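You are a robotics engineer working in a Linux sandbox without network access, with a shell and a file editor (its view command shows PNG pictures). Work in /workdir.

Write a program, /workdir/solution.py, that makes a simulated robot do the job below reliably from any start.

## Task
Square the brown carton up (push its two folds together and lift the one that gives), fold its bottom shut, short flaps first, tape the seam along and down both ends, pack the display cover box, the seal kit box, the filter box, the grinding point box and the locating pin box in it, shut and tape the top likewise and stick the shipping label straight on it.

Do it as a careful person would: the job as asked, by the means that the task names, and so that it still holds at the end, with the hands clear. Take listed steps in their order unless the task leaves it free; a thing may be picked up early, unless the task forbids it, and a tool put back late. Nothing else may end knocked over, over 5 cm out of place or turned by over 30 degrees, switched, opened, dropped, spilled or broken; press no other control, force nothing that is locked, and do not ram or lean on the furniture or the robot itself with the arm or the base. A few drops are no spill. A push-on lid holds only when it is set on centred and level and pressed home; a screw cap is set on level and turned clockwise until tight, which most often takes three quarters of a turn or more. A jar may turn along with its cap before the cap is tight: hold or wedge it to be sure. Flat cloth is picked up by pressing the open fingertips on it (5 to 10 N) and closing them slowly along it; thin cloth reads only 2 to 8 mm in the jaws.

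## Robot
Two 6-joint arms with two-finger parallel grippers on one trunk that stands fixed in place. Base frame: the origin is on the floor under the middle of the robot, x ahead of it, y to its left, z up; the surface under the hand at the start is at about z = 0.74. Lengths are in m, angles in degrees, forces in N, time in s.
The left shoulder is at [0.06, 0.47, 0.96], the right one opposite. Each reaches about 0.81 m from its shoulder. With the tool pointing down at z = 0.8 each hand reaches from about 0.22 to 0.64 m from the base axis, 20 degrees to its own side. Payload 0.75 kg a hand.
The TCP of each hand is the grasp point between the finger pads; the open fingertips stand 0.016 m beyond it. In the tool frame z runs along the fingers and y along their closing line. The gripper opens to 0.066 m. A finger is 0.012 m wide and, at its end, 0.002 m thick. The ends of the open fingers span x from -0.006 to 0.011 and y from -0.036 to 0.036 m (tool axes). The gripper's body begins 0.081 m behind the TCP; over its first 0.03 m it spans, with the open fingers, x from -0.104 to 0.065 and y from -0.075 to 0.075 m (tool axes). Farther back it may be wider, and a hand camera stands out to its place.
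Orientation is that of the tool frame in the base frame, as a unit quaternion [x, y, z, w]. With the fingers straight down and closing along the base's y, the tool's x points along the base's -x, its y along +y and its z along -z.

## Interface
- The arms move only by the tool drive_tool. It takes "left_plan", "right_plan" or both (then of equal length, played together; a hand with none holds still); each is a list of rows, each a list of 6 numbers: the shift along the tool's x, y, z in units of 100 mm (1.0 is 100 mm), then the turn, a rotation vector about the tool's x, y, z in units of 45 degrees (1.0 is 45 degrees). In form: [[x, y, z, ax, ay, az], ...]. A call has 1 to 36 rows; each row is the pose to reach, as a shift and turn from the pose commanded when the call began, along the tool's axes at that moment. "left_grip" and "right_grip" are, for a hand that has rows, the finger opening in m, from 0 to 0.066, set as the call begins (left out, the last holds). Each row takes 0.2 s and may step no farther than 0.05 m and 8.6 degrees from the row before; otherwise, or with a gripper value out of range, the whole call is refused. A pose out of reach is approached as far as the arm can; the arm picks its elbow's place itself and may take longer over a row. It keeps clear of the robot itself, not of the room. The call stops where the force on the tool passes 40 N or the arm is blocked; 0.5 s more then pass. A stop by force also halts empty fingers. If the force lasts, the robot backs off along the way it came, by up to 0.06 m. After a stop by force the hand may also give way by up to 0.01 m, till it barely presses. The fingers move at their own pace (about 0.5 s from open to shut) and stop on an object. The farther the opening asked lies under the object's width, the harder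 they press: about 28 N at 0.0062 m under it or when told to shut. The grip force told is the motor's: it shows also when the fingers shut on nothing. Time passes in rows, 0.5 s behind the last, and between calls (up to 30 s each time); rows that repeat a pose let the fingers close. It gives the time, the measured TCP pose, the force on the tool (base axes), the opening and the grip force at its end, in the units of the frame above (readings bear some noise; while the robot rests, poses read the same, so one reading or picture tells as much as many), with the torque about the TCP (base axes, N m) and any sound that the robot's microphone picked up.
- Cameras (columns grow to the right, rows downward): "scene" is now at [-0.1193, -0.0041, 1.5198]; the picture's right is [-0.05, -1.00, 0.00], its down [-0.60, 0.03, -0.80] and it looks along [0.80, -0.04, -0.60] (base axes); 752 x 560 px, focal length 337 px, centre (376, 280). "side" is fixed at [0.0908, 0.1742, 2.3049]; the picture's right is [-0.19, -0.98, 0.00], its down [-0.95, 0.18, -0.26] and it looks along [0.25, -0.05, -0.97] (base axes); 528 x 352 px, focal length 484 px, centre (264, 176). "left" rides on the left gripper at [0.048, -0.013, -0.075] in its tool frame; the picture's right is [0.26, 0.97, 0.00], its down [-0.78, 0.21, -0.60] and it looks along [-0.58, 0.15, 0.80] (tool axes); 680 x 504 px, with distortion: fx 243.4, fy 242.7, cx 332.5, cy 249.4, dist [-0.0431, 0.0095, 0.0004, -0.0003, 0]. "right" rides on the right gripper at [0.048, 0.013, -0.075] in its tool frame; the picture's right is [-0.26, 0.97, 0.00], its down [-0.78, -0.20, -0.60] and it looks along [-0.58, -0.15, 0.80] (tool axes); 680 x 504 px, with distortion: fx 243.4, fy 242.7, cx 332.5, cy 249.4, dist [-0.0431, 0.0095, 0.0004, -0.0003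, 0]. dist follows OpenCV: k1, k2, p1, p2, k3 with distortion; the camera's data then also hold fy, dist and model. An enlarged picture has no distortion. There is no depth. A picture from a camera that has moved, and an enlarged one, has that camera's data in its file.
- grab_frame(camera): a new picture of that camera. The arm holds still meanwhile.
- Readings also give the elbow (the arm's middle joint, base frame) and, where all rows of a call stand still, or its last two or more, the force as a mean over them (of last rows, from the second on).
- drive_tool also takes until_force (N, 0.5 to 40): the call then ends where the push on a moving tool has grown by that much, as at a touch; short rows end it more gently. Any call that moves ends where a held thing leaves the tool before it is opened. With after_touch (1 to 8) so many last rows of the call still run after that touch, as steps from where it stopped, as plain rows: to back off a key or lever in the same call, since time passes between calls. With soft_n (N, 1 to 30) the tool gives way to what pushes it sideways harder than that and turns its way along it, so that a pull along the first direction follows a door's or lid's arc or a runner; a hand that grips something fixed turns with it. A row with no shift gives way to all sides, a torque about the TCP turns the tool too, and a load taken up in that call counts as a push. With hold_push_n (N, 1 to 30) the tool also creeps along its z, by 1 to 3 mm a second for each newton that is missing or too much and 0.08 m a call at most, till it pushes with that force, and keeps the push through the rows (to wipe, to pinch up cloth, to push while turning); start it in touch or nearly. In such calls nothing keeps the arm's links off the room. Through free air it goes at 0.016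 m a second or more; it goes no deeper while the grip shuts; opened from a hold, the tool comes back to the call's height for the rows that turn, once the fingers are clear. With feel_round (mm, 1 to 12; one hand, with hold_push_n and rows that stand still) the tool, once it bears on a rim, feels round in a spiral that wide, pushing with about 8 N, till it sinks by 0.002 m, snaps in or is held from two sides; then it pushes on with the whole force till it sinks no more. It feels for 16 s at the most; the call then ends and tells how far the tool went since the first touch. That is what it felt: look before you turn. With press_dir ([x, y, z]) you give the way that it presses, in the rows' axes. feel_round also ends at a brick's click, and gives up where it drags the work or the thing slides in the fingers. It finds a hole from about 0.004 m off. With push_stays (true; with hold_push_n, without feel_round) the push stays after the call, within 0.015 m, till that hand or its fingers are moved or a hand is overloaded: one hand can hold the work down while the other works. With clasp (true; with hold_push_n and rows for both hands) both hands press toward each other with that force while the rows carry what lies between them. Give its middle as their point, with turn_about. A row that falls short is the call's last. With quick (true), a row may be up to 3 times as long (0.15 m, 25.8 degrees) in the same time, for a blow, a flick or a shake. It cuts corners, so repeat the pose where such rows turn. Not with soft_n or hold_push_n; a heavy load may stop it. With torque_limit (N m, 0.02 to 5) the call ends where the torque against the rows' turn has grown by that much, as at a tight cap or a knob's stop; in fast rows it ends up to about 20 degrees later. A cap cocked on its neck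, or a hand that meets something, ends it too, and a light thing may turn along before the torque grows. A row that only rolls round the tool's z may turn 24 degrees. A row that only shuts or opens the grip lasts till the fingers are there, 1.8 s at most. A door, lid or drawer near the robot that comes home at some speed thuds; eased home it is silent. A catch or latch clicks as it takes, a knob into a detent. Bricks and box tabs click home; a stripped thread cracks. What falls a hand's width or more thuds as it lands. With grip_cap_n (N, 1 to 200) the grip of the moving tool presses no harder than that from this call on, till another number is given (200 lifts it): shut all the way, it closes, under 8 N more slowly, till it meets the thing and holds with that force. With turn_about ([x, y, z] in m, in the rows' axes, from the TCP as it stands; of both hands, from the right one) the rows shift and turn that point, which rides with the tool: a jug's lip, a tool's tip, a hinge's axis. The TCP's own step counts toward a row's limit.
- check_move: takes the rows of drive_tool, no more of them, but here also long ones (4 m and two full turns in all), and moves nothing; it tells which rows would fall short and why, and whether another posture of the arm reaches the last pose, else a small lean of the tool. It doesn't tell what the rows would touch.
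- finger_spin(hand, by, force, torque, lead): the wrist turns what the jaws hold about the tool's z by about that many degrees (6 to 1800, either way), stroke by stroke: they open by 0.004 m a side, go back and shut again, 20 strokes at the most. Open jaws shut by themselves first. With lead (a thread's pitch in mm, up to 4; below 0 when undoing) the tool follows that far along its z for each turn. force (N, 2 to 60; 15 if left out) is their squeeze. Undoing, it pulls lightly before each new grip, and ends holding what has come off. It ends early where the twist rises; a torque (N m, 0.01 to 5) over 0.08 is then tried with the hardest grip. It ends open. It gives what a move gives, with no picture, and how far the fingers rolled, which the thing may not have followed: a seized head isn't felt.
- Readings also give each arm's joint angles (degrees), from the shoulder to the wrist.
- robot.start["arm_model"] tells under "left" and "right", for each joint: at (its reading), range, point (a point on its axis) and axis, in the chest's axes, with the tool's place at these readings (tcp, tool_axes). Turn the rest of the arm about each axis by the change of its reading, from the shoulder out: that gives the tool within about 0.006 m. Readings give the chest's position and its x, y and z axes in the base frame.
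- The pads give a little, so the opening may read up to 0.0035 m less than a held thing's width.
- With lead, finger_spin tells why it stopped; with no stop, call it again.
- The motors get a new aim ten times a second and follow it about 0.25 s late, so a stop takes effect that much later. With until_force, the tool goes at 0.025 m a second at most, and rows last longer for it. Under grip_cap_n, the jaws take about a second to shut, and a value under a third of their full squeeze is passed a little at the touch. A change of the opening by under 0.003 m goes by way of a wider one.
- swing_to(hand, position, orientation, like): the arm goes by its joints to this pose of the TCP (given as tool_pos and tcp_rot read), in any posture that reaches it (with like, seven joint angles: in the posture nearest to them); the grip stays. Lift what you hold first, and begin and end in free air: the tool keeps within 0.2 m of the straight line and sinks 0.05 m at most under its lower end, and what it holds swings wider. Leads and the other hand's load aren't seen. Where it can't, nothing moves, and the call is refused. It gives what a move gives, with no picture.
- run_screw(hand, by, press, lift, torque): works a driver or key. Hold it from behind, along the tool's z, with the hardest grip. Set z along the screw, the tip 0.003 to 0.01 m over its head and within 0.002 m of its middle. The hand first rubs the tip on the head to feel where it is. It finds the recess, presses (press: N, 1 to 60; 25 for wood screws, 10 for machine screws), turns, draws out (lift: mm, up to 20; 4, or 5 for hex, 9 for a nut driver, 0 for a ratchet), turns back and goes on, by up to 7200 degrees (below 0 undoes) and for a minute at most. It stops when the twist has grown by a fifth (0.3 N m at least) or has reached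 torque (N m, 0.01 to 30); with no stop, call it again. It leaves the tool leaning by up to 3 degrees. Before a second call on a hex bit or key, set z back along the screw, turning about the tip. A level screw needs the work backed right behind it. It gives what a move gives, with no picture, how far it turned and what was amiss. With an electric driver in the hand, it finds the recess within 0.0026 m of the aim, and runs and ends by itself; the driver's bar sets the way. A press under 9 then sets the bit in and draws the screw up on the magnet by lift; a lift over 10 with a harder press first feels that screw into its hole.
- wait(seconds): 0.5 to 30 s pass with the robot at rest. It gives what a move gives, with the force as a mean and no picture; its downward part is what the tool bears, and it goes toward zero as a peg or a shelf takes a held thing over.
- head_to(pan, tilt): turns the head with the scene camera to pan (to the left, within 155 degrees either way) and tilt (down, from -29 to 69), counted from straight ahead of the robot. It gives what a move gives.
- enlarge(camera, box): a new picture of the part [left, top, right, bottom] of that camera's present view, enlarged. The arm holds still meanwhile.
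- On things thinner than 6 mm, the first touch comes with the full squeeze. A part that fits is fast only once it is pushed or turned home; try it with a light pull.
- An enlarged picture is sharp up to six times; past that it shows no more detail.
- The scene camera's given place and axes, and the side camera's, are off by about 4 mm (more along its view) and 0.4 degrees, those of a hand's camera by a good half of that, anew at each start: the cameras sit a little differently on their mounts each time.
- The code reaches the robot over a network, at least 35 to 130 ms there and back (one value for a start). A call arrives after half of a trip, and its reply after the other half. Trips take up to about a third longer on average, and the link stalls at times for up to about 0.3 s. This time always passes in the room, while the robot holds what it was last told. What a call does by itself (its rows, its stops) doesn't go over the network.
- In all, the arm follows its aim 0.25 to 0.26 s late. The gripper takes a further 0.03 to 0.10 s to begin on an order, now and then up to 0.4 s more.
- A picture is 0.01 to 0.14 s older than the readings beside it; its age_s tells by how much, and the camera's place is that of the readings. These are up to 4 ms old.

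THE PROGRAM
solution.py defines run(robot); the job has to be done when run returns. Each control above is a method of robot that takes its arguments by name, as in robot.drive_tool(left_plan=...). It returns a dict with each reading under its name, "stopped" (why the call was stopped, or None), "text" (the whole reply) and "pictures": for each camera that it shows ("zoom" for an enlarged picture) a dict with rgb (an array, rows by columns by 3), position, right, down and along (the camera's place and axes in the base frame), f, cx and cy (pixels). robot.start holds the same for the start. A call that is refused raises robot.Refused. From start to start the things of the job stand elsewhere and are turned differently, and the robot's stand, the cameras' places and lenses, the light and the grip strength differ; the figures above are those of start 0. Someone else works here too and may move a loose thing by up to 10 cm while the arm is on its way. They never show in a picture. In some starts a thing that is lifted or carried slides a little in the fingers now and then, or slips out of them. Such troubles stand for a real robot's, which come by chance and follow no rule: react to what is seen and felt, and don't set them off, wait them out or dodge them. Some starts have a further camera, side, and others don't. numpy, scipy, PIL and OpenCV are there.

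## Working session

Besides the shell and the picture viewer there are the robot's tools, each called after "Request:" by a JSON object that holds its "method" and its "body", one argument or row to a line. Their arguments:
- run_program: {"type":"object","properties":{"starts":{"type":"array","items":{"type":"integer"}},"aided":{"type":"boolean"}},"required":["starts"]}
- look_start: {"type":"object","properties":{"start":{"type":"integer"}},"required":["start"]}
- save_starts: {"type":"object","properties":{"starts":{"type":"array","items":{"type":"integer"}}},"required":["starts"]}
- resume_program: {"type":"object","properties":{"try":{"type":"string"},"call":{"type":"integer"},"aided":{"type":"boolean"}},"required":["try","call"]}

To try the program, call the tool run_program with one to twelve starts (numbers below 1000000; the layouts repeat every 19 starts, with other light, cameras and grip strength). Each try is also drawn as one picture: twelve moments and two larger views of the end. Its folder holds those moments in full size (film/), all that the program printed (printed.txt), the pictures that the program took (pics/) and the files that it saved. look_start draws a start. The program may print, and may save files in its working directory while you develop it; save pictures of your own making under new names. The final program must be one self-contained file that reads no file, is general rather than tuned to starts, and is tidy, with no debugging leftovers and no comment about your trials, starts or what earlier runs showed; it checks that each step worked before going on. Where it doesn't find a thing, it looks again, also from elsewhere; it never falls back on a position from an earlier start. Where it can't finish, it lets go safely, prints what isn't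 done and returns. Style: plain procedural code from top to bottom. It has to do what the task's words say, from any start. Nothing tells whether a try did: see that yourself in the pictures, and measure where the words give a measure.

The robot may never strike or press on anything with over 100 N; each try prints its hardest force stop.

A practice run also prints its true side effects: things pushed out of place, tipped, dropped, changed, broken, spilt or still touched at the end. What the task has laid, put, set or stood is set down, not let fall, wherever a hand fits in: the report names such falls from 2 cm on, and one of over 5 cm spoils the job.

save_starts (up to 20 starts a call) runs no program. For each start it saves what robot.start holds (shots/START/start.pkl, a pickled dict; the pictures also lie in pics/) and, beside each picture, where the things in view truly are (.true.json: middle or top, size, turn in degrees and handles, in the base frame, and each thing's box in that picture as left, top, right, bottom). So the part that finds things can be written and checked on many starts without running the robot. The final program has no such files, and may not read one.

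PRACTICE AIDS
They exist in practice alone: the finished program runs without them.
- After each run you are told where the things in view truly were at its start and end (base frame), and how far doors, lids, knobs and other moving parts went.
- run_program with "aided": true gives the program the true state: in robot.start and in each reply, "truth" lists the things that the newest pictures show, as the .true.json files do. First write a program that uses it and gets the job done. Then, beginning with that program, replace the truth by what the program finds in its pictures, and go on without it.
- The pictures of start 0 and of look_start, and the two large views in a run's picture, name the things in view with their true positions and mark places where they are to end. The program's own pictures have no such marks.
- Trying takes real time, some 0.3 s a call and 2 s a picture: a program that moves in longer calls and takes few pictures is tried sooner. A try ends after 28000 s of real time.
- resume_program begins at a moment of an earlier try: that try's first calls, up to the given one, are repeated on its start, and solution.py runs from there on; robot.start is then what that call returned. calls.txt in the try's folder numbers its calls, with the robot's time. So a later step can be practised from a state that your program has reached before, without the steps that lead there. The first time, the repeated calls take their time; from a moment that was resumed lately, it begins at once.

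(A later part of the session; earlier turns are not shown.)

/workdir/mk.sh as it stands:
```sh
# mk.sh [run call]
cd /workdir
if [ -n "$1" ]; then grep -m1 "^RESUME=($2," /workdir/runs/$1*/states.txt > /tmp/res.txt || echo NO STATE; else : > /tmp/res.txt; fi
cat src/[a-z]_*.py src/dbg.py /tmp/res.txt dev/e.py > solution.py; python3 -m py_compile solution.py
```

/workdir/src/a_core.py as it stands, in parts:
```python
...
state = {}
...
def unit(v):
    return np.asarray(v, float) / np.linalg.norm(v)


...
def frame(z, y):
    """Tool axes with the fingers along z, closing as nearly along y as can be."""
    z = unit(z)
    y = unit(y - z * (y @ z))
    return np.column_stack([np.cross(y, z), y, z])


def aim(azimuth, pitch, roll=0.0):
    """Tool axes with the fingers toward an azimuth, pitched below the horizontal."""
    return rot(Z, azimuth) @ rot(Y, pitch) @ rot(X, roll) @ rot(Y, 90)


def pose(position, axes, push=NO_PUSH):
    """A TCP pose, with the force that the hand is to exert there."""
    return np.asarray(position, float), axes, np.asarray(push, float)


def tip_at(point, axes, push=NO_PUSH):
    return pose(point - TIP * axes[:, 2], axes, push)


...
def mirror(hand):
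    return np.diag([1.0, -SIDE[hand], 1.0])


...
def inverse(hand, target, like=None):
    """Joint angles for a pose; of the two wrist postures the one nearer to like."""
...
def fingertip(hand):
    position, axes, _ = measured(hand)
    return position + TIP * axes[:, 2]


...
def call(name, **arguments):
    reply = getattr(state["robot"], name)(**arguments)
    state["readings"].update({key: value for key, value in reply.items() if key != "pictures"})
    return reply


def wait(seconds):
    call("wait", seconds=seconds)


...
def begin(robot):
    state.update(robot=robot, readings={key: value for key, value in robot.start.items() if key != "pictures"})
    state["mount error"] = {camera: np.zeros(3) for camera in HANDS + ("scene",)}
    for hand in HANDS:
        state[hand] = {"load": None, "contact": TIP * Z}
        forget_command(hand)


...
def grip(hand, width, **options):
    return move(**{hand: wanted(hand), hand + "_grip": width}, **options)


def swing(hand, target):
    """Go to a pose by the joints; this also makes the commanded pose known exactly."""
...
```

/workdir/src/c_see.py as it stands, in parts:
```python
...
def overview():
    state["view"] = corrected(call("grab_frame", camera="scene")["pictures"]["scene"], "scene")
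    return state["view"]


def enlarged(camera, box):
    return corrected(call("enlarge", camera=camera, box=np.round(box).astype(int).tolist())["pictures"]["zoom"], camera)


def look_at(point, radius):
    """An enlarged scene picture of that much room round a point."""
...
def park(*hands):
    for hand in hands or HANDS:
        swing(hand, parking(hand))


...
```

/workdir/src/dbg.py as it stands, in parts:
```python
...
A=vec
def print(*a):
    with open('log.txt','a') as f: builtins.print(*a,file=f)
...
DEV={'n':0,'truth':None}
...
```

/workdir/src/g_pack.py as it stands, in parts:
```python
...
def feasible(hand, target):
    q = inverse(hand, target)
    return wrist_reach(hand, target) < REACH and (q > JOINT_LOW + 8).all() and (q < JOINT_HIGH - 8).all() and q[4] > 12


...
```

```bash
cd /workdir; cat src/c_see.py
```

```text
# ---------------------------------------------------------------- seeing
# A shape is a function from rows of parameters to edges (row, edge, end, xyz) and panels (row, panel, corner, xyz).

def project(picture, points):
    rays = np.asarray(points) - picture["position"]
    sideways = np.stack([rays @ picture["right"], rays @ picture["down"]], axis=-1)
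    return vec(picture["cx"], picture["cy"]) + picture["f"] * sideways / np.maximum(rays @ picture["along"], 0.01)[..., None]


def on_plane(picture, pixels, height):
    """The points at that height which the pixels show."""
    sideways = (np.asarray(pixels, float) + 0.5 - vec(picture["cx"], picture["cy"])) / picture["f"]
    rays = picture["along"] + sideways @ np.array([picture["right"], picture["down"]])
    return picture["position"] + rays * ((height - picture["position"][2]) / rays[..., 2:])


def corrected(picture, camera):
    """The picture with its camera's mounting error taken out."""
    picture = {key: np.array(value) if isinstance(value, (list, tuple)) else value for key, value in picture.items()}
    axes = np.column_stack([picture["right"], picture["down"], picture["along"]])
    return dict(picture, position=picture["position"] - axes @ state["mount error"][camera], camera=camera)


def overview():
    state["view"] = corrected(call("grab_frame", camera="scene")["pictures"]["scene"], "scene")
    return state["view"]


def enlarged(camera, box):
    return corrected(call("enlarge", camera=camera, box=np.round(box).astype(int).tolist())["pictures"]["zoom"], camera)


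def look_at(point, radius):
    """An enlarged scene picture of that much room round a point."""
    view = state["view"]
    size = vec(*view["rgb"].shape[1::-1])
    half = min(view["f"] * radius / ((point - view["position"]) @ view["along"]), size[1] / 2) * size / size[1]
    middle = np.clip(project(view, point), half, size - half)
    return enlarged("scene", np.r_[middle - half, middle + half])


def hand_view(hand):
    """The middle of a hand camera's view, free of distortion."""
    height, width = state["robot"].start["pictures"][hand]["rgb"].shape[:2]
    return enlarged(hand, vec(0.15, 0, 0.85, 0.7) * (width, height, width, height))


def colours(picture):
    """Hue in degrees from -60 to 300, saturation and brightness."""
    hue, saturation, value = cv2.split(cv2.cvtColor(cv2.GaussianBlur(np.float32(picture["rgb"] / 255), (0, 0), 1), cv2.COLOR_RGB2HSV))
    return (hue + 60) % 360 - 60, saturation, value


def arm_pixels(picture):
    _, saturation, value = colours(picture)
    grey = (saturation * value < 0.07) & (value < 0.6)
    return ndimage.binary_dilation(ndimage.binary_opening(grey, iterations=4), iterations=6)


def painted(picture, paint):
    hue, saturation, value = colours(picture)
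    if paint == "white":
        return (saturation < 0.2) & (value > 0.5)
    low, high, least = {"red": (-20, 14, 0.4), "wood": (22, 42, 0.25), "tape": (22, 40, 0.68), "yellow": (40, 65, 0.6),
                        "green": (110, 165, 0.3), "blue": (205, 240, 0.4)}[paint]
    return (hue > low) & (hue < high) & (saturation > least) & (value > 0.12)


def blobs(mask, least):
    """The pixels (column, row) of each patch of a mask, largest first; thin gaps are bridged."""
    labels, count = ndimage.label(ndimage.binary_dilation(mask))
    found = [np.argwhere((labels[window] == i + 1) & mask[window])[:, ::-1] + (window[1].start, window[0].start)
             for i, window in enumerate(ndimage.find_objects(labels))]
    return sorted((pixels for pixels in found if len(pixels) >= least), key=len, reverse=True)


def edge_field(picture, ignore=None, faint=0.05):
    """Per pixel, a complex number: how clear an edge is, at twice the angle of its normal."""
    light = cv2.GaussianBlur(np.log(np.float32(picture["rgb"]) + 20), (0, 0), 1.3)
    light = light + 1.5 * (light - light.mean(axis=2, keepdims=True))
    slope = cv2.Sobel(light, -1, 1, 0, scale=1 / 8) + 1j * cv2.Sobel(light, -1, 0, 1, scale=1 / 8)
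    field = (slope ** 2).mean(axis=2)
    strength = np.sqrt(abs(field)) + 1e-6
    field = field / (strength * (strength + faint))
    return field if ignore is None else field * ~ignore


def spread_along(ends, count=10):
    share = ((np.arange(count) + 0.5) / count)[:, None]
    return ends[..., :1, :] * (1 - share) + ends[..., 1:, :] * share


def in_sight(eye, points, panels):
    """Which points no panel hides; the panels are parallelograms."""
    corner, u, v = panels[:, 0], panels[:, 1] - panels[:, 0], panels[:, 3] - panels[:, 0]
    to_panel = np.linalg.inv(np.stack([u, v, np.cross(u, v)], axis=-1))
    start = np.einsum("pij,pj->pi", to_panel, eye - corner)
    way = np.einsum("pij,...j->...pi", to_panel, points - eye)
    share = -start[:, 2] / (way[..., 2] + 1e-12)
    hit = start[:, :2] + share[..., None] * way[..., :2]
    return ~((share > 0) & (share < 0.993) & (abs(hit - 0.5) < 0.499).all(axis=-1)).any(axis=-1)


def edge_support(picture, field, edges):
    """How well the picture shows each piece of each edge, and the pieces' lengths in pixels."""
    ends = project(picture, edges)
    way = (ends[..., 1, :] - ends[..., 0, :]) @ np.array([1, 1j])
    pixels = np.float32(spread_along(ends) - 0.5)
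    found = cv2.remap(field, pixels.reshape(len(ends), -1, 2), None, cv2.INTER_LINEAR).reshape(pixels.shape)
    twice = -(way / (abs(way) + 1e-9)) ** 2
    return found[..., 0] * twice.real[..., None] + found[..., 1] * twice.imag[..., None], abs(way)[..., None]


def fit(picture, field, shape, guess, spread, blurs=(7, 3.5, 1.8), rows=240, rounds=22):
    """The parameters, within spread of the guess, at which a shape's edges match the picture; and how well."""
    guess, spread, random = np.asarray(guess, float), np.asarray(spread, float), np.random.default_rng(0)
    crowd, best = random.uniform(-1, 1, (rows, len(guess))), np.zeros(len(guess))
    for blur in blurs:
        blurred = cv2.GaussianBlur(np.float32(np.dstack([field.real, field.imag])), (0, 0), blur)
        edges, panels = shape((guess + best * spread)[None])
        weights = edge_support(picture, blurred, edges)[1] * in_sight(picture["position"], spread_along(edges[0]), panels[0])

        def merit(rows):
            support = edge_support(picture, blurred, shape(guess + rows * spread)[0])[0]
            return (support * weights).sum(axis=(1, 2)) / weights.sum() - 0.004 * (rows ** 2).sum(axis=1)

        crowd = np.clip(crowd + random.normal(0, 0.01 * blur, crowd.shape), -1, 1)
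        merits = merit(crowd)
        for _ in range(rounds):
            leader = crowd[random.choice(np.argsort(-merits)[:rows // 8], rows)]
            pull, mix = random.uniform(0.3, 1, (2, rows, 1))
            trial = crowd + pull * (leader - crowd) + 0.6 * mix * (random.permutation(crowd) - random.permutation(crowd))
            trial = np.clip(np.where(random.random(crowd.shape) < 0.85, trial, crowd), -1, 1)
            tried = merit(trial)
            crowd[tried > merits], merits = trial[tried > merits], np.maximum(tried, merits)
        best = crowd[merits.argmax()].copy()
    return guess + best * spread, merits.max()


def panel(middle, u, v):
    return np.stack([middle - u - v, middle + u - v, middle + u + v, middle - u + v], axis=-2)


def outlined(panels):
    panels = np.stack(panels, axis=1)
    return np.stack([panels, np.roll(panels, 1, axis=2)], axis=3).reshape(len(panels), -1, 2, 3), panels


def levels(degrees):
    return cos(degrees) * X + sin(degrees) * Y


# ---------------------------------------------------------------- getting ready

def parking(hand):
    return pose(vec(0.36, 0.56 * SIDE[hand], 1.0), frame(-Z, Y))


def park(*hands):
    for hand in hands or HANDS:
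        swing(hand, parking(hand))


def tip_error(picture, hand):
    """How far from their reading the picture shows the shut fingertips, in the camera's axes."""
    tip, (_, saturation, value) = fingertip(hand), colours(picture)
    expected = project(picture, tip)
    ahead = unit(expected - project(picture, tip - 0.01 * measured(hand)[1][:, 2]))
    scale = ((tip - picture["position"]) @ picture["along"]) / picture["f"]
    pixels = (blobs((value < 0.5 * np.percentile(value, 80)) & (saturation * value < 0.11), 1)[0] + 0.5 - expected) * scale
    pixels = pixels[np.linalg.norm(pixels, axis=1) < 0.035]
    lead = pixels @ ahead
    end = pixels[lead > lead.max() - 0.001].mean(axis=0)
    return np.r_[end + (lead.max() - end @ ahead) * ahead, 0]


def find_table(picture):
    """The corners of the wooden top, as far as the picture shows it."""
    points = on_plane(picture, blobs(ndimage.binary_opening(painted(picture, "wood"), iterations=3), 1)[0], TABLE)
    state["table"] = cv2.boxPoints(cv2.minAreaRect(np.float32(points[points[:, 0] < 0.6, :2])))


def table_edge(y):
    """The x of the table's near edge."""
    near = state["table"][np.argsort(state["table"][:, 0])[:2]]
    return np.polyval(np.polyfit(near[:, 1], near[:, 0], 1), y)


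def on_table(point):
    return table_edge(point[1]) - 0.03 < point[0] < 0.9 and state["table"][:, 1].min() < point[1] < state["table"][:, 1].max()


# ---------------------------------------------------------------- finding boxes and the label

COMPASS = levels(np.arange(0, 360, 15)[:, None])[:, :2]
CORNERS = np.array([(x, y, z) for x in (-0.5, 0.5) for y in (-0.5, 0.5) for z in (0, 1)])


def fit_block(picture, pixels, size, floor):
    """Place and heading at which a block of that size fills a patch of pixels, and the misfit in m."""
    extent = ((pixels + 0.5) @ COMPASS.T).max(axis=0) + 0.3
    start = on_plane(picture, (pixels.min(axis=0) + pixels.max(axis=0)) / 2, floor + size[2] / 2)
    scale = np.linalg.norm(start - picture["position"]) / picture["f"]

    def misfit(row):
        corners = vec(row[0], row[1], floor) + CORNERS * size @ rot(Z, 1000 * row[2]).T
        return ((project(picture, corners) @ COMPASS.T).max(axis=0) - extent) * scale

    fits = [optimize.least_squares(misfit, (start[0], start[1], yaw / 1000), loss="soft_l1", f_scale=0.001, max_nfev=25)
            for yaw in (0, 45, 90, 135)]
    best = min(fits, key=lambda result: result.cost)
    return vec(best.x[0], best.x[1], 0), level(1000 * best.x[2]), abs(best.fun).mean()


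def blocks_in(picture, paint, sizes, floor=TABLE):
    """The patches of that paint which may be a block of one of the sizes: misfit, place, heading and size."""
    found = []
    for pixels in blobs(ndimage.binary_opening(painted(picture, paint)), 30)[:25]:
        points = on_plane(picture, pixels, floor + sizes[0][2] / 2)
        span = np.linalg.norm(np.ptp(points, axis=0)) / np.linalg.norm(sizes[0])
        if 0.6 < span < 2 and on_table(points.mean(axis=0)):
            fits = [(*fit_block(picture, pixels, size, floor), size) for size in sizes]
            place, along, misfit, size = min(fits, key=lambda each: each[2] * (1 if each[3] is sizes[0] else 1.6))
            found.append((misfit, place, along, size))
    return sorted(found, key=lambda each: each[0])


# ---------------------------------------------------------------- finding the carton

def carton_panels(middle, along, across, up, upper_flaps, lower_flaps=True):
    """Walls and flaps; upper_flaps holds the angles of the far, near, left and right one."""
    long, short, panels = (LENGTH - CARD) / 2, (WIDTH - CARD) / 2, []
    sides = ((along, long, across, short, SHORT_FLAP), (-along, long, across, short, SHORT_FLAP),
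             (across, short, along, long, LONG_FLAP), (-across, short, along, long, LONG_FLAP))
    for (out, away, side, half, flap), angle in zip(sides, upper_flaps):
        wall, way = middle + away * out, cos(angle) * up - sin(angle) * out
        panels += [panel(wall, half * side, HEIGHT / 2 * up),
                   panel(wall + (HEIGHT / 2 + flap - LONG_FLAP) * up + LONG_FLAP / 2 * way, (half - 0.002) * side, LONG_FLAP / 2 * way)]
        if lower_flaps:
            panels.append(panel(wall - (HEIGHT + flap) / 2 * up, (half - 0.002) * side, flap / 2 * up))
    return panels


def flat_carton(rows):
    """Parameters as for lying_carton: the upper layer's outline, slots and creases."""
    x, y, yaw = rows.T[..., None]
    along = levels(yaw)
    middle, deep = x * X + y * Y + (TABLE + 0.008) * Z, np.cross(Z, along)
    spans = ((-0.036, 0.076), (0.152, 0.11))
    return outlined([panel(middle + ahead * along + away * deep, half * along, length * deep)
                     for ahead, half in spans for away, length in ((-0.089, 0.038), (0.089, 0.038))]
                    + [panel(middle + 0.075 * along, 0.187 * along, 0.05 * deep)])


def lying_carton(rows):
    """Parameters: the middle of the wall that it lies on, that wall's heading, and how far it is erected."""
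    x, y, yaw, erected = rows.T[..., None]
    along = levels(yaw)
    across = cos(erected) * along + sin(erected) * Z
    middle = x * X + y * Y + (TABLE + CARD / 2) * Z + (WIDTH - CARD) / 2 * across
    return outlined(carton_panels(middle, along, across, np.cross(along, Z), (0, 0, 0, 0)))


def standing_carton(on_flaps):
    """Parameters: the middle, the heading, how far it is out of square, and the upper flaps' angles."""
    def shape(rows):
        x, y, yaw, skew, *flaps = rows.T[..., None]
        middle = x * X + y * Y + (TABLE + HEIGHT / 2 + on_flaps * LONG_FLAP) * Z
        return outlined(carton_panels(middle, levels(yaw), levels(yaw + 90 + skew), Z + 0 * x, flaps, on_flaps))
    return shape


# ---------------------------------------------------------------- finding the tape gun
# Gun axes: u from the handle to the roller, v toward the roll's side, w along the roller.

ROLL, ROLL_RADIUS, CORE_RADIUS, TAPE_WIDTH = vec(0.127, 0.022, 0), 0.054, 0.0375, 0.048
ROLLER, ROLLER_RADIUS = vec(0.232, -0.037, 0), 0.012


def gun_outline(eye):
    """Edges and hiding panels of the gun in its own frame, as seen from eye."""
    edges, panels, face = [], [], TAPE_WIDTH / 2 * Z

    def arc(centre, radius, middle, sweep, count):
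        points = centre + radius * levels(middle + np.linspace(-sweep, sweep, count + 1)[:, None])
        edges.extend(zip(points[:-1], points[1:]))
        return points

    for centre, radius, end, count in ((ROLL, ROLL_RADIUS, face, 12), (ROLLER, ROLLER_RADIUS, 1.1 * face, 5)):
        facing = heading(eye - centre)
        rim = arc(centre - face, radius, facing, 87, count)
        arc(centre + end, radius, facing, *((180, 2 * count) if eye[2] > end[2] else (87, count)))
        edges += [(point, point + 2 * face) for point in rim[[0, -1]]]
        panels.append(panel(centre, 0.95 * radius * level(facing + 90), face))
        panels += [panel(centre + face, 0.93 * radius * level(turn), 0.25 * radius * level(turn + 90)) for turn in range(0, 180, 30)]
    arc(ROLL + face, CORE_RADIUS, 0, 180, 24)
    leaves, meets = ROLL + ROLL_RADIUS * level(27), ROLLER - ROLLER_RADIUS * level(27)
    edges += [(leaves + side * face, meets + side * face) for side in (-1, 1)]
    panels.append(panel((leaves + meets) / 2, (meets - leaves) / 2, 0.95 * face))
    return np.array(edges), np.array(panels)


def gun_at(picture, origin, axes, pivot):
    """Parameters: a shift, and a turn about pivot (a point of the gun) in degrees."""
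    edges, panels = gun_outline(axes.T @ (picture["position"] - origin))

    def shape(rows):
        turns = Rotation.from_rotvec(rows[:, 3:], degrees=True).as_matrix() @ axes
        places = (origin + axes @ pivot + rows[:, :3])[:, None, None]
        return [places + (points - pivot) @ turns.transpose(0, 2, 1)[:, None] for points in (edges, panels)]
    return shape
```

```bash
cd /workdir; cat dev/e.py; cat src/dbg.py; cat dev/t1.py
```

```text
def keep(tag,pic):
    with open('data.pkl','ab') as f: pickle.dump((tag,pic,{k:v for k,v in state['readings'].items() if k not in('text','arm_model')},DEV['truth']),f)
    return pic
def postures(eye):
    rnd=np.random.default_rng(1); out=[]
    while len(out)<22:
        tip=A(rnd.uniform(.28,.5),-rnd.uniform(.06,.42),rnd.uniform(.87,1.0)); f=aim(rnd.uniform(-10,190),rnd.uniform(5,90))[:,2]
        ray=unit(tip-eye); g=eye+ray*(0.74-eye[2])/ray[2]
        if abs(f@ray)>0.7 or not 0.33<g[0]<0.62 or g[1]<-0.6 or f[1]<-0.2: continue
        P=[tip_at(tip,frame(f,s*np.cross(f,ray))) for s in (1,-1)]; P=min(P,key=lambda p:abs(inverse('right',p)[5]))
        if feasible('right',P) and inverse('right',P)[4]>20: out.append(P)
    return sorted(out,key=lambda p:inverse('right',p)[3])
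def run(robot):
    begin(robot); call('head_to',pan=0,tilt=48); park(); v=keep('over',overview())
    keep('flat',look_at(A(0.41,0.05,0.74),0.22)); keep('gun',look_at(A(0.45,-0.33,0.76),0.19))
    keep('left1',look_at(A(0.40,0.43,0.76),0.16)); keep('left2',look_at(A(0.60,0.38,0.78),0.16))
    grip('left',0); grip('right',0); M=mirror('left')
    for k,P in enumerate(postures(A(-.13,0,1.5))):
        swing('right',P); swing('left',pose(M@P[0],M@P[1]@M)); wait(0.5)
        for h in HANDS: keep('tip %s %d'%(h,k),look_at(fingertip(h),0.1))
        if k%2==0:
            for h in HANDS: keep('hand %s %d'%(h,k),enlarged(h,(0,0,680,504)))

# ================================================================ DEV
import builtins, pickle, base64, json
np.set_printoptions(precision=4, suppress=True, linewidth=200)
A=vec
def print(*a):
    with open('log.txt','a') as f: builtins.print(*a,file=f)
RESUME=None
DEV={'n':0,'truth':None}
def _dump():
    st={k:v for k,v in state.items() if k not in('robot',)}
    st['readings']={k:v for k,v in state['readings'].items() if k not in('truth','text','arm_model')}
    st={k:v for k,v in st.items() if not k.startswith('pic')}
    with open('states.txt','a') as f: f.write('RESUME=(%d,%r)\n'%(DEV['n'],base64.b64encode(pickle.dumps(st)).decode()))
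_call=call
def call(name,**kw):
    _dump(); r=_call(name,**kw); DEV['n']+=1
    if r.get('truth') is not None and r.get('pictures'): DEV['truth']=r['truth']
    if r.get('stopped'): print('STOP',DEV['n'],name,r['stopped'])
    if 'out of reach' in r['text'] or 'stopped in row' in r['text']: print('  SHORT',DEV['n'],[l for l in r['text'].split('\n') if 'out of reach' in l or 'stopped in row' in l])
    h=[l for l in r['text'].split('\n') if l.startswith('heard')]
    if h: print('  ',DEV['n'],h[0])
    return r
_begin=begin
def begin(robot):
    _begin(robot); DEV['truth']=robot.start.get('truth')
    if RESUME:
        DEV['n']=RESUME[0]; st=pickle.loads(base64.b64decode(RESUME[1]))
        if 'cmd' in st:
            state['readings']={**st['last'],**state['readings']}
            for h in HANDS: state[h]['command']=pose(*st['cmd'][h])
            state['view']=st.get('view')
        else: state.update(st)
def mark(name): _dump(); print('MARK',name,DEV['n'],'t',state['readings']['time'])
def thing(n):
    for t in DEV['truth'] or []:
        if t['name']==n: return t
def dproject(pic,P):
    d=np.asarray(P,float)-pic['position']
    return np.stack([pic['cx']+pic['f']*(d@pic['right'])/(d@pic['along']),pic['cy']+pic['f']*(d@pic['down'])/(d@pic['along'])],-1)
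def dzoom(P,rad):
    pic=state['view']; c=dproject(pic,P); h=pic['f']*rad/((np.asarray(P)-pic['position'])@pic['along'])
    H,W=560,752
    box=[max(0,c[0]-h*W/H),max(0,c[1]-h),min(W,c[0]+h*W/H),min(H,c[1]+h)]
    return call('enlarge',camera='scene',box=[int(round(v)) for v in box])['pictures']['zoom']
def cart(tag=''):
    o={}
    for t in DEV['truth'] or []:
        n=t['name']
        if n=='brown carton': o['C']=(t['centre'],t['yaw'],t['tilt'])
        elif n.startswith('brown carton') and 'now' in t: o[''.join(w[0] for w in n.split()[2:]).replace('f','F',1) if n.split()[2]=='front' else ''.join(w[0] for w in n.split()[2:])]=t['now']
    print(tag,' '.join('%s=%s'%kv for kv in sorted(o.items())))
def rep(tag='',hands=HANDS):
    for h in ([hands] if isinstance(hands,str) else hands):
        p,R,_=measured(h); c,C,_=wanted(h)
        print(tag,h[0],'tip',fingertip(h).round(3),'err',((p-c)*1000).round(),'rot',np.degrees(Rotation.from_matrix(R@C.T).as_rotvec()).round(1),'F',felt(h).round(),'w',opening(h),'q',joint_angles(h).round(0))
def see(t="",C=(0.42,0.0,0.87),r=0.2): rep(t); dzoom(A(*C),r); cart()
def tbox():
    t=thing('brown carton inside'); return A(*t['top'][:2],0.0),-level(t['yaw'])

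def gun_true(tag=''):
    g=thing('red tape gun'); p,R,_=measured('right')
    if g is None: print(tag,'no gun'); return
    if 'handles' not in g: print(tag,g); return
    h=A(*g['handles'][0]); d=A(*g['centre'])-h; v=-R[:,1]
    for i in range(3):
        u=unit(d-0.017*v); v=unit(v-u*(u@v))
    G=np.column_stack([u,v,np.cross(u,v)])
    print(tag,'roller',(h+G@ROLLER).round(3),'u',u.round(2),'yaw',g['yaw'],'tilt',g['tilt'],'gam',np.degrees(np.arctan2(-R[:,2]@G[:,2],R[:,2]@u)).round(1),'g',(G.T@(p-h)).round(3),'pry',np.degrees(np.arcsin(-u@R[:,1])).round(1),'w',opening('right'))
    return h,G
def gunframe(t,al):
    u=-(cos(al)*t+sin(al)*Z); w=np.cross(Z,t); return np.column_stack([u,np.cross(w,u),w])
def gun_set(r,G):
    state['gun']=(r,G); state['right'].update(contact=r,load=(4.5,r+G@(A(0.12,0.005,0)-ROLLER)))
def gun_cal(tag='cal'):
    h,G=gun_true(tag); p,R,_=measured('right'); gun_set(R.T@(h+G@ROLLER-p),R.T@G)
def gun_tool(Pr,t,al,push=NO_PUSH):
    r,G=state['gun']; R=gunframe(t,al)@G.T; return pose(Pr-R@r,R,push)
def tcarton():
    f=thing('brown carton'); l=level(f['yaw']); w=np.cross(Z,l); c=A(*f['centre'])
    o=[A(*t['centre']) for t in DEV['truth'] if t['name'].startswith('brown carton') and 'centre' in t]
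    w=w*np.sign(w@(np.mean(o,0)-c)); b=thing('brown carton back wall')
    c=(c+A(*b['centre']))/2 if b else c+0.077*w
    return c*[1,1,0],(l if l[0]<0 else -l)
def glook(tag,C,t,P=None,r=0.19):
    dzoom(roller_place()*0.7+0.3*C+0.04*Z,r); o=gun_true(tag); w=np.cross(Z,t)
    if o: d=o[0]+o[1]@ROLLER-C; print('   s %.3f lat %.3f z %.3f'%(d@t,d@w,d[2]),'al %.0f'%np.degrees(np.arctan2(-o[1][2,0],-o[1][:,0]@t)),'F',felt('right'),'err',((measured('right')[0]-wanted('right')[0])*1000).round())
def roller_read():
    p,R,_=measured('right'); return p+R@state['gun'][0]
import sys,time,glob; sys.path.insert(0,'/workdir/dev')
from util import load
exec(''.join(open(f).read() for f in sorted(glob.glob('/workdir/src/[a-z]_*.py'))))
np.set_printoptions(precision=4,suppress=True,linewidth=200)
from PIL import Image
def draw(pic,shape,p,col=(0,255,255),im=None):
    im=pic['rgb'].copy() if im is None else im
    e,q=shape(np.array([p],float)); P=spread_along(e[0],20); v=in_sight(pic['position'],P,q[0])
    for u in project(pic,P[v]): cv2.circle(im,(int(u[0]-0.5),int(u[1]-0.5)),0,col,-1)
    return im
def mont(ims,cols=3,s=0.8,out='/tmp/a.png'):
    ims=[cv2.resize(i,None,fx=s,fy=s,interpolation=cv2.INTER_AREA) for i in ims]; h=max(i.shape[0] for i in ims); w=max(i.shape[1] for i in ims)
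    M=np.zeros((h*(-(-len(ims)//cols)),w*cols,3),np.uint8)
    for k,i in enumerate(ims): M[k//cols*h:k//cols*h+i.shape[0],k%cols*w:k%cols*w+i.shape[1]]=i
    Image.fromarray(M).save(out)
def L(run,n): return load(glob.glob('/workdir/runs/%03d_*/pics/%03d_*.png'%(run,n))[0])
import json
def truth(path):
    return {x['name']:x for x in json.load(open(path))['things']}
def shot(i):
    T={}
    for c in ('side','left','right','scene'):
        for f in glob.glob(f'/workdir/shots/{i}/pics/000_{c}.true.json'): T.update(truth(f))
    return load(f'/workdir/shots/{i}/pics/000_scene.png'),T
import pickle
def data(d):
    out={}
    with open(d+'/data.pkl','rb') as f:
        while True:
            try: tag,pic,rd,tr=pickle.load(f)
            except EOFError: return out
            out[tag]=(pic,rd,{t['name']:t for t in tr or []})
```

```bash
cd /workdir; cat src/d_turn.py src/e_flaps.py src/f_tape.py src/g_pack.py
```

```text
# ---------------------------------------------------------------- turning the carton between both hands

CLAMP_OPENING, CLAMP_FORCE = 0.05, 7


def clamp(centre, across, half, line, lift, force=0.0, gap=0.0):
    """Both hands' open fingertips on opposite walls, set in a row along line, wrists raised by lift."""
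    poses = {}
    for hand in HANDS:
        inward = -SIDE[hand] * across
        axes = frame(inward, SIDE[hand] * line)
        axes = axes @ rot(Y, lift)
        lead = max(edge * axes[:, 0] @ inward for edge in (-0.006, 0.011))
        poses[hand] = tip_at(centre - inward * (half + lead + gap), axes, force * inward)
    return poses


def take_between(hold):
    """Come down on both sides and close in; hold gives the poses for a force and a gap."""
    apart = hold(0, 0.025)
    for hand in HANDS:
        swing(hand, shifted(apart[hand], 0.1 * Z))
    move_both([apart], left_grip=CLAMP_OPENING, right_grip=CLAMP_OPENING)
    settle(*HANDS)
    return move_both([hold(0, 0), hold(CLAMP_FORCE, 0)], step=0.008)


def release_between(hold):
    move_both([hold(0, 0), hold(0, 0.03)], step=0.01)
    move_both([{hand: shifted(wanted(hand), 0.14 * Z + 0.04 * SIDE[hand] * Y) for hand in HANDS}])


def turn_over(centre, along, goal, goal_along):
    """From standing on its open top flaps to standing on its taped bottom."""
    def hold(place, along, angle, force, gap=0.0):
        across = np.cross(Z, along)
        return clamp(place, across, WIDTH / 2, rot(across, 20 - angle) @ -along, -30 * cos(angle), force, gap)

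    off_middle = 0.022
    start, end = centre + (TABLE + LONG_FLAP + HEIGHT / 2 - off_middle) * Z, goal + (TABLE + HEIGHT / 2 + off_middle) * Z
    air = (centre + goal) / 2 + (TABLE + 0.19) * Z
    take_between(lambda force, gap: hold(start, along, 0, force, gap))
    move_both([hold(start + 0.04 * Z, along, 0, CLAMP_FORCE)]
              + [hold(air, level(-5), angle, CLAMP_FORCE) for angle in range(0, 181, 10)]
              + [hold(end + 0.03 * Z, goal_along, 180, CLAMP_FORCE)], step=0.02)
    move_both([hold(end - 0.003 * Z, goal_along, 180, CLAMP_FORCE)], step=0.006)
    release_between(lambda force, gap: hold(end - 0.003 * Z, goal_along, 180, force, gap))


# ---------------------------------------------------------------- flaps
# A flap's angle is 0 upright, 90 shut, and below 0 opened outward.

FLAP_FORCE = 2.8                        # what a crease resists with, at the fingertips


def flap_point(hinge, out, angle, radius, clearance):
    """A point at radius along a flap, by clearance off its outer face."""
    return hinge + radius * (cos(angle) * Z - sin(angle) * out) + clearance * (cos(angle) * out + sin(angle) * Z)


def leaning(out, tilt, line):
    """Fingers down, closing along line, with the wrist tilted toward out."""
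    return rot(np.cross(Z, out), tilt) @ frame(-Z, line)


def on_flaps(middle, out, half, angle, radius, clearance, tilts, force=0.0, swerve=(0, 0)):
    """Both hands' shut fingertips at two opposite flaps; out points to the left hand's, middle lies between the hinges."""
    poses = {}
    for hand, tilt, turn in zip(HANDS, np.broadcast_to(tilts, 2), swerve):
        outward = SIDE[hand] * out
        hinge = middle + outward * (half - CARD / 2)
        way = rot(Z, turn) @ outward
        axes = leaning(way, tilt, easy_line(hand, hinge, way))
        push = -force * (cos(angle) * outward + sin(angle) * Z)
        poses[hand] = within_reach(hand, tip_at(flap_point(hinge, outward, angle, radius, clearance), axes, push))
    return poses


def raised(poses, by):
    return {hand: within_reach(hand, shifted(target, by * Z)) for hand, target in poses.items()}


def come_down(poses, height):
    for hand in HANDS:
        swing(hand, raised(poses, height)[hand])
    move_both([poses], left_grip=0, right_grip=0)
    settle(*HANDS)


def fold_short_flaps(centre, along, top, tilts):
    """Bend both far in, so that they spring back to about level."""
    middle = centre + (top - 1.5 * CARD) * Z

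    def at(angle, clearance=0.004, force=FLAP_FORCE):
        tilt = [np.interp(angle, [0, 60, 155], [start, start - 5, 8]) for start in tilts]
        return on_flaps(middle + np.interp(angle, [0, 60, 100], [0.004, 0.006, 0.002]) * Z, -along, LENGTH / 2, angle,
                        np.interp(angle, [60, 90, 155], [0.05, 0.047, 0.044]), clearance, tilt, force)

    come_down(at(0, 0.035, 0), 0.07)
    move_both([at(0, force=0), at(20), at(40)], step=0.012); see(40)
    settle(*HANDS)
    move_both([at(60), at(80)], step=0.012); see(80)
    settle(*HANDS)
    move_both([at(angle) for angle in (100, 115, 130, 145, 158)], step=0.012); see('155')
    wait(15)
    move_both([at(angle, force=0) for angle in (130, 100, 70)] + [raised(at(70, force=0), 0.1)])


def spread_long_flaps(centre, along):
    middle = centre + (TABLE + HEIGHT - CARD / 2) * Z

    def at(angle, clearance=-0.006):
        return on_flaps(middle, np.cross(Z, along), WIDTH / 2, angle, 0.055, clearance, np.interp(angle, [-60, 0], [15, 32]))

    come_down(at(0, -0.035), 0.08)
    move_both([at(angle) for angle in range(0, -121, -15)], step=0.015)
    wait(3)
    move_both([at(angle) for angle in (-90, -60, -40)] + [raised(at(-40), 0.1)])


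def fold_long_flaps(centre, along, top, start):
    """Shut both from the angle start, and leave the left hand pressing on both."""
    across = np.cross(Z, along)
    middle = centre + (top - CARD / 2) * Z

    def at(angle, radius=0.05, force=FLAP_FORCE):
        return on_flaps(middle + np.interp(angle, [-60, 0, 90], [0, 0.006, 0]) * Z, across, WIDTH / 2, angle, radius, 0.0055, 45,
                        force, (10, 40))

    come_down(at(start - 35, 0.09 if start else 0.06, 0), 0.09); see('pre')
    move_both([at(angle) for angle in np.linspace(start, 90, 2 + int(90 - start) // 15)] + [at(90, force=7)], step=0.015); see('90')
    axes, point = aim(heading(along) - 35, 50), centre + top * Z - 0.075 * along
    move(left=[shifted(at(90)["left"], 0.008 * Z), tip_at(point + 0.025 * across + 0.014 * Z, axes)], step=0.015)
    move(left=[tip_at(point + 0.014 * Z, axes), tip_at(point + 0.003 * Z, axes, -14 * Z)], left_grip=0.066, step=0.008)
    move(right=[shifted(at(90)["right"], 0.03 * Z), shifted(at(90)["right"], 0.1 * Z - 0.1 * Y)])


# ---------------------------------------------------------------- taping

GUN_WEIGHT, GUN_MASS_CENTRE = 4.5, vec(0.11, 0.005, 0)
GUN_GRIP = vec(0.045, 0, -0.005)
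GUN_HEIGHT = TABLE + 0.029
GUN_DROOP = 45                          # lifted, it turns in the jaws until its tail meets the gripper
GUN_LEAN = 3                            # keeps it against that stop when it is pressed down
TAPE_PUSH = 11
TAPE_DOWN = 0.058                       # how far the roller runs on each end wall


def carry_gun(axes, roller):
    """Note the gun's axes and its roller's place in the tool frame."""
    state["gun"] = axes, roller
    state["right"].update(contact=roller, load=(GUN_WEIGHT, roller + axes @ (GUN_MASS_CENTRE - ROLLER)))


def gun_axes(run, rise):
    """The gun running along run, handle ahead and raised by rise."""
    u, w = -cos(rise) * run - sin(rise) * Z, np.cross(Z, run)
    return rot(run, -GUN_LEAN) @ np.column_stack([u, np.cross(w, u), w])


def roller_at(point, run, rise, push=NO_PUSH):
    axes, roller = state["gun"]
    tool = gun_axes(run, rise) @ axes.T
    return pose(point - tool @ roller, tool, push)


def roller_place():
    position, axes, _ = measured("right")
    return position + axes @ state["gun"][1]


def gun_arc(handle, u):
    """Poses of the right hand from the lying gun's handle up round its nose."""
    v = np.cross(Z, u)
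    axes = frame(-Z, -v)
    twist = inverse("right", pose(handle, axes))[5] % 360 - 360
    axes = rot(Z, min(0, twist + 171)) @ axes
    start = handle + GUN_GRIP[0] * u + GUN_GRIP[2] * Z
    nose = start + (ROLLER[0] + ROLLER_RADIUS - GUN_GRIP[0]) * u
    return [pose(nose + rot(v, angle) @ (start - nose), axes) for angle in np.linspace(0, GUN_DROOP, 6)]


def take_gun(handle, u):
    arc = gun_arc(handle, u)
    swing("right", shifted(arc[0], 0.1 * Z))
    move(right=arc[0], right_grip=0.055)
    settle("right")
    grip("right", 0, grip_cap_n=12)
    lying = frame(Z, np.cross(Z, u))
    axes = arc[0][1].T @ rot(lying[:, 1], GUN_DROOP) @ lying
    carry_gun(axes, axes @ (ROLLER - GUN_GRIP))
    move(right=arc[1:] + [shifted(arc[0], 0.22 * Z)], step=0.025)
    grip("right", 0, grip_cap_n=200)


def put_gun_back(handle, u):
    arc = gun_arc(handle, u)
    move(right=[pose(arc[0][0] + 0.27 * Z, rot(Z, -100) @ arc[0][1]), shifted(arc[-1], 0.08 * Z), arc[-1]], step=0.03)
    state["right"].update(contact=TIP * Z, load=None)
    move(right=arc[-2::-1], step=0.015)
    grip("right", 0.055)
    shift("right", 0.15 * Z)


def roll_tape(top, run):
    """One strip up the far end, along the seam and down the near end. top is the middle of the seam."""
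    def roll(along, up, rise, push=NO_PUSH):
        move(right=roller_at(top + along * run + up * Z, run, rise, push), step=0.009)
        place = roller_place() - top
        print('roll %.3f %.3f %.0f'%(along,up,rise),'F %.0f %.0f'%(push@run,push[2]),'-> %.3f %.3f'%(place@run,place[2]),felt('right'))
        return place @ run, place[2]

    roll(-0.15, -TAPE_DOWN, 90)
    roll(-0.12, -TAPE_DOWN, 90, 9 * run); glook('wall',top,run)
    wall, _ = roll(-0.12, -0.02, 90, 9 * run)
    for up in np.arange(-0.016, 0.03, 0.004):
        along, height = roll(-0.12, up, 90, 9 * run)
        if along - wall > 0.012:
            break
    glook('over',top,run)
    for along in (-0.085, -0.06, -0.04):
        _, height = roll(along, height, 75, -TAPE_PUSH * Z)
    hold_beside_seam(top - 0.03 * run, run); glook('aside',top,run); mark('aside')
    for along in (-0.01, 0.02, 0.05, 0.075, 0.095):
        _, height = roll(along, height, 75, -TAPE_PUSH * Z)
    for rise in (60, 45, 30):
        _, height = roll(0.095, height, rise, -8 * Z)
    glook('tilt',top,run); rep(); mark('tilt')
    for along, up, push in ((0.108, -0.006, -5 * Z), (0.12, -0.006, -2 * Z), (0.135, -0.012, NO_PUSH), (0.125, -0.02, NO_PUSH),
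                            (0.116, -0.02, -8 * run), (0.116, -0.045, -8 * run), (0.116, -0.065, -8 * run)):
        roll(along, up, 30, push)
    glook('down',top,run); rep(); mark('down')
    for rise in (40, 50, 60):
        roll(0.116, -0.06, rise, -5 * run)
    roll(0.16, -0.055, 60)
    roll(0.17, 0.05, 60)


def hold_beside_seam(top, run):
    left = np.cross(run, Z)
    axes, point = aim(heading(-left), 35), top + 0.058 * left
    move(left=[shifted(measured("left"), 0.04 * Z), tip_at(point + 0.04 * Z, axes), tip_at(point, axes),
               tip_at(point, axes, -18 * Z)], step=0.025)


# ---------------------------------------------------------------- packing

FLOOR = TABLE + 2 * CARD + 0.001
# name: length, width, height, hand, place in the carton (along, across), and whether it lies on the first box
BOXES = {
    "display cover box": (0.110, 0.058, 0.024, "left", (0.0, 0.0), False),
    "seal kit box": (0.050, 0.050, 0.025, "left", (0.068, 0.015), False),
    "filter box": (0.060, 0.036, 0.036, "left", (0.0, 0.033), True),
    "grinding point box": (0.055, 0.045, 0.022, "left", (-0.068, 0.015), False),
    "locating pin box": (0.055, 0.040, 0.028, "right", (0.0, -0.034), True),
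}
GRIP_DEPTH = 0.013                      # fingertips under a box's top


def hull(width):
    """Points on the hand in the tool frame, with the fingers that far apart."""
    points = []
    for back in np.linspace(0, 0.09, 7):
        for x in (-min(0.006 + 0.36 * back, 0.026), min(0.011 + 0.46 * back, 0.034)):
            points += [(x, side * (width / 2 + min(0.003 + 0.3 * back, 0.022)), back) for side in (-1, 1)]
    points += [(x, y, back) for x in (-0.028, 0.028) for y in np.linspace(-0.075, 0.075, 7) for back in (0.097, 0.125)]
    points += [(x, y, back) for y in (-0.024, 0.024)
               for x, back in ((-0.065, 0.105), (-0.085, 0.1), (-0.104, 0.113), (-0.1, 0.15), (0.05, 0.08), (0.065, 0.09),
                               (0.06, 0.12), (0.04, 0.16), (0.04, 0.22), (-0.04, 0.22))]
    return np.array(points) * vec(1, 1, -1) + TIP * Z


def block(centre, along, length, width, top):
    """Something that stands on the table, for the hand to keep clear of."""
    return centre[:2], np.array([along[:2], np.cross(Z, along)[:2]]), vec(length, width) / 2, top


def clearance(target, points, blocks):
    points = target[0] + points @ target[1].T
    least = points[:, 2].min() - TABLE + 0.02
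    for centre, axes, half, top in blocks:
        out = np.column_stack([abs((points[:, :2] - centre) @ axes.T) - half, points[:, 2] - top])
        least = min(least, (np.linalg.norm(np.maximum(out, 0), axis=1) + np.minimum(out.max(axis=1), 0)).min())
    return least


def feasible(hand, target):
    q = inverse(hand, target)
    return wrist_reach(hand, target) < REACH and (q > JOINT_LOW + 8).all() and (q < JOINT_HIGH - 8).all() and q[4] > 12


def open_carton_blocks(centre, along):
    across = np.cross(Z, along)
    blocks = []
    for side in (-1, 1):
        blocks += [block(centre + side * along * (LENGTH / 2 - CARD + 0.05), along, 0.1, WIDTH, TABLE + HEIGHT + SHORT_FLAP),
                   block(centre + side * across * (WIDTH / 2 - CARD + 0.04), along, LENGTH, 0.08, TABLE + HEIGHT),
                   block(centre + side * across * (WIDTH / 2 + 0.055), along, LENGTH, 0.04, TABLE + HEIGHT + 0.02)]
    return blocks


def grasps(name, place, along, blocks):
    """Ways to take a box that lies at place: cost, pitch, gripped width and pose."""
    length, width, height, hand = BOXES[name][:4]
    found = []
    for line, size in ((np.cross(Z, along), width), (along, length)):
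        if size > max(width, 0.055):
            continue
        points = hull(min(size + 0.02, 0.066))
        for side in (-1, 1):
            for pitch in range(-50, 51, 5):
                axes = frame(-Z, side * line) @ rot(Y, pitch)
                target = tip_at(place + (TABLE + height - GRIP_DEPTH) * Z + 0.008 * axes[:, 2] * vec(1, 1, 0), axes)
                if feasible(hand, target) and feasible(hand, shifted(target, 0.06 * Z)):
                    room = clearance(target, points, blocks)
                    found.append((abs(pitch) * 0.15 + (size - width) * 1000 + 2500 * max(0.012 - room, 0), pitch, size, target))
    return found


def placings(name, centre, along, blocks):
    """Ways to hold a box over its place in the carton: cost, pitch, roll and pose."""
    length, width, height, hand, (ahead, aside), stacked = BOXES[name]
    across = np.cross(Z, along)
    rest = centre + ahead * along + aside * across + (FLOOR + stacked * 0.024) * Z
    points, found = hull(width + 0.008), []
    for line in (along, -along) + ((across, -across) if length < 0.1 else ()):
        for pitch in range(-40, 41, 5):
            for roll in range(-20, 21, 5):
                axes = frame(-Z, line) @ rot(X, roll) @ rot(Y, pitch)
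                target = tip_at(rest + (height - GRIP_DEPTH + width / 2 * abs(sin(roll))) * Z, axes)
                if wrist_reach(hand, target) < REACH:
                    room = clearance(target, points, blocks)
                    if room > -0.005 and feasible(hand, target):
                        found.append((2500 * max(0.012 - room, 0), pitch, roll, target))
    return found


def plan_transfer(name, place, lying, others, centre, along, inside):
    """The best pair of a grasp and a hold over the box's place in the carton."""
    takes, puts = grasps(name, place, lying, others), placings(name, centre, along, inside)
    pairs = [(take[0] + put[0] + 0.05 * (put[2] ** 2 + (take[1] - put[1]) ** 2), take, put) for take in takes for put in puts]
    return min(pairs, key=lambda pair: pair[0], default=None)


def pack_box(name, centre, along, inside):
    length, width, height, hand, (ahead, aside), stacked = BOXES[name]
    place, lying, others = locate_box(name)
    cost, (_, pitch, size, take), (_, put_pitch, roll, put) = plan_transfer(name, place, lying, others, centre, along, inside)
    print(name, 'cost %.0f' % cost, pitch, put_pitch, roll, size)
    travel = TABLE + HEIGHT + SHORT_FLAP + 0.05

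    def over(target, height):
        return within_reach(hand, shifted(target, (height - target[0][2]) * Z))

    swing(hand, over(take, TABLE + 0.16))
    move(**{hand: shifted(take, 0.04 * Z), hand + "_grip": min(size + 0.02, 0.066)})
    settle(hand)
    move(**{hand: take}, step=0.015)
    grip(hand, 0); rep('grip', hand)
    middle = shifted(put, -0.01 * np.sign(ahead) * along)
    move(**{hand: [shifted(take, 0.04 * Z), over(take, travel)]}); rep('up', hand)
    swing(hand, over(middle, travel + 0.01))
    lift = 0.008 if stacked or not ahead else 0.032
    move(**{hand: [over(middle, TABLE + HEIGHT), shifted(middle, lift * Z), shifted(put, lift * Z)]}, step=0.02)
    settle(hand)
    move(**{hand: put}, until_force=20); rep('put', hand); dzoom(centre+0.82*Z,0.16)
    grip(hand, min(size + 0.008, 0.066))
    move(**{hand: [shifted(put, 0.03 * Z), shifted(middle, 0.045 * Z), over(middle, travel)]}, step=0.025)
    inside.append(block(centre + ahead * along + aside * np.cross(Z, along), np.cross(Z, along), length, width,
                        FLOOR + height + stacked * 0.024))
```

```bash
cd /workdir; ls runs | tail -20; cat dev/chk.py
```

```text
041_start2
042_start2
043_start2
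044_start2
045_start2
046_start2
047_start2
048_start2
049_start2
050_start2
051_start0
051_start1
051_start13
051_start16
051_start2
051_start3
051_start5
051_start9
052_start3
052_start5
import glob
src=''.join(open(f).read() for f in sorted(glob.glob('/workdir/src/[a-z]_*.py')))
exec(src)
np.set_printoptions(precision=3, suppress=True, linewidth=200)
A=vec
def chk(tag,hand,poses,like=None):
    Q=[];R=[]
    for p in poses:
        like=inverse(hand,p,like); Q.append(like); R.append(wrist_reach(hand,p))
    Q=np.array(Q); bad=(Q<JOINT_LOW).any() or (Q>JOINT_HIGH).any() or max(R)>0.59 or (len(Q)>1 and abs(np.diff(Q,axis=0)).max()>60)
    print(tag,hand[0],'BAD' if bad else 'ok ','reach %.3f..%.3f'%(min(R),max(R)),' '.join('%d..%d'%(a,b) for a,b in zip(Q.min(0),Q.max(0))))
```

```bash
cd /workdir; cat > dev/e.py <<'EOF'
def keep(tag,pic):
    with open('data.pkl','ab') as f: pickle.dump((tag,pic,{k:v for k,v in state['readings'].items() if k not in('text','arm_model')},DEV['truth']),f)
    return pic
def postures(eye):
    rnd=np.random.default_rng(1); out=[]
    while len(out)<22:
        tip=A(rnd.uniform(.28,.5),-rnd.uniform(.1,.42),rnd.uniform(.87,1.0)); f=aim(rnd.uniform(-10,190),rnd.uniform(5,90))[:,2]
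        ray=unit(tip-eye); g=eye+ray*(0.74-eye[2])/ray[2]
        if abs(f@ray)>0.7 or not 0.33<g[0]<0.62 or g[1]<-0.6 or f[1]<-0.2: continue
        P=[tip_at(tip,frame(f,s*np.cross(f,ray))) for s in (1,-1)]; P=min(P,key=lambda p:abs(inverse('right',p)[5]))
        if feasible('right',P) and inverse('right',P)[4]>20: out.append(P)
    return sorted(out,key=lambda p:inverse('right',p)[3])
def run(robot):
    begin(robot); call('head_to',pan=0,tilt=48); park(); v=keep('over',overview())
    keep('flat',look_at(A(0.41,0.05,0.74),0.26)); keep('gun',look_at(A(0.45,-0.33,0.76),0.19))
    keep('left1',look_at(A(0.40,0.43,0.76),0.16)); keep('left2',look_at(A(0.60,0.38,0.78),0.16))
    grip('left',0); grip('right',0); M=mirror('left')
    for k,P in enumerate(postures(A(-.13,0,1.5))):
        ok=[]
        for h,T in (('right',P),('left',pose(M@P[0],M@P[1]@M))):
            try: swing(h,T); ok.append(h)
            except robot.Refused as e: print('refused',k,h,e)
        wait(0.5)
        for h in ok: keep('tip %s %d'%(h,k),look_at(fingertip(h),0.1))
        if k%2==0:
            for h in ok: keep('hand %s %d'%(h,k),enlarged(h,(0,0,680,504)))
EOF
./mk.sh
```

```text
(no output)
```

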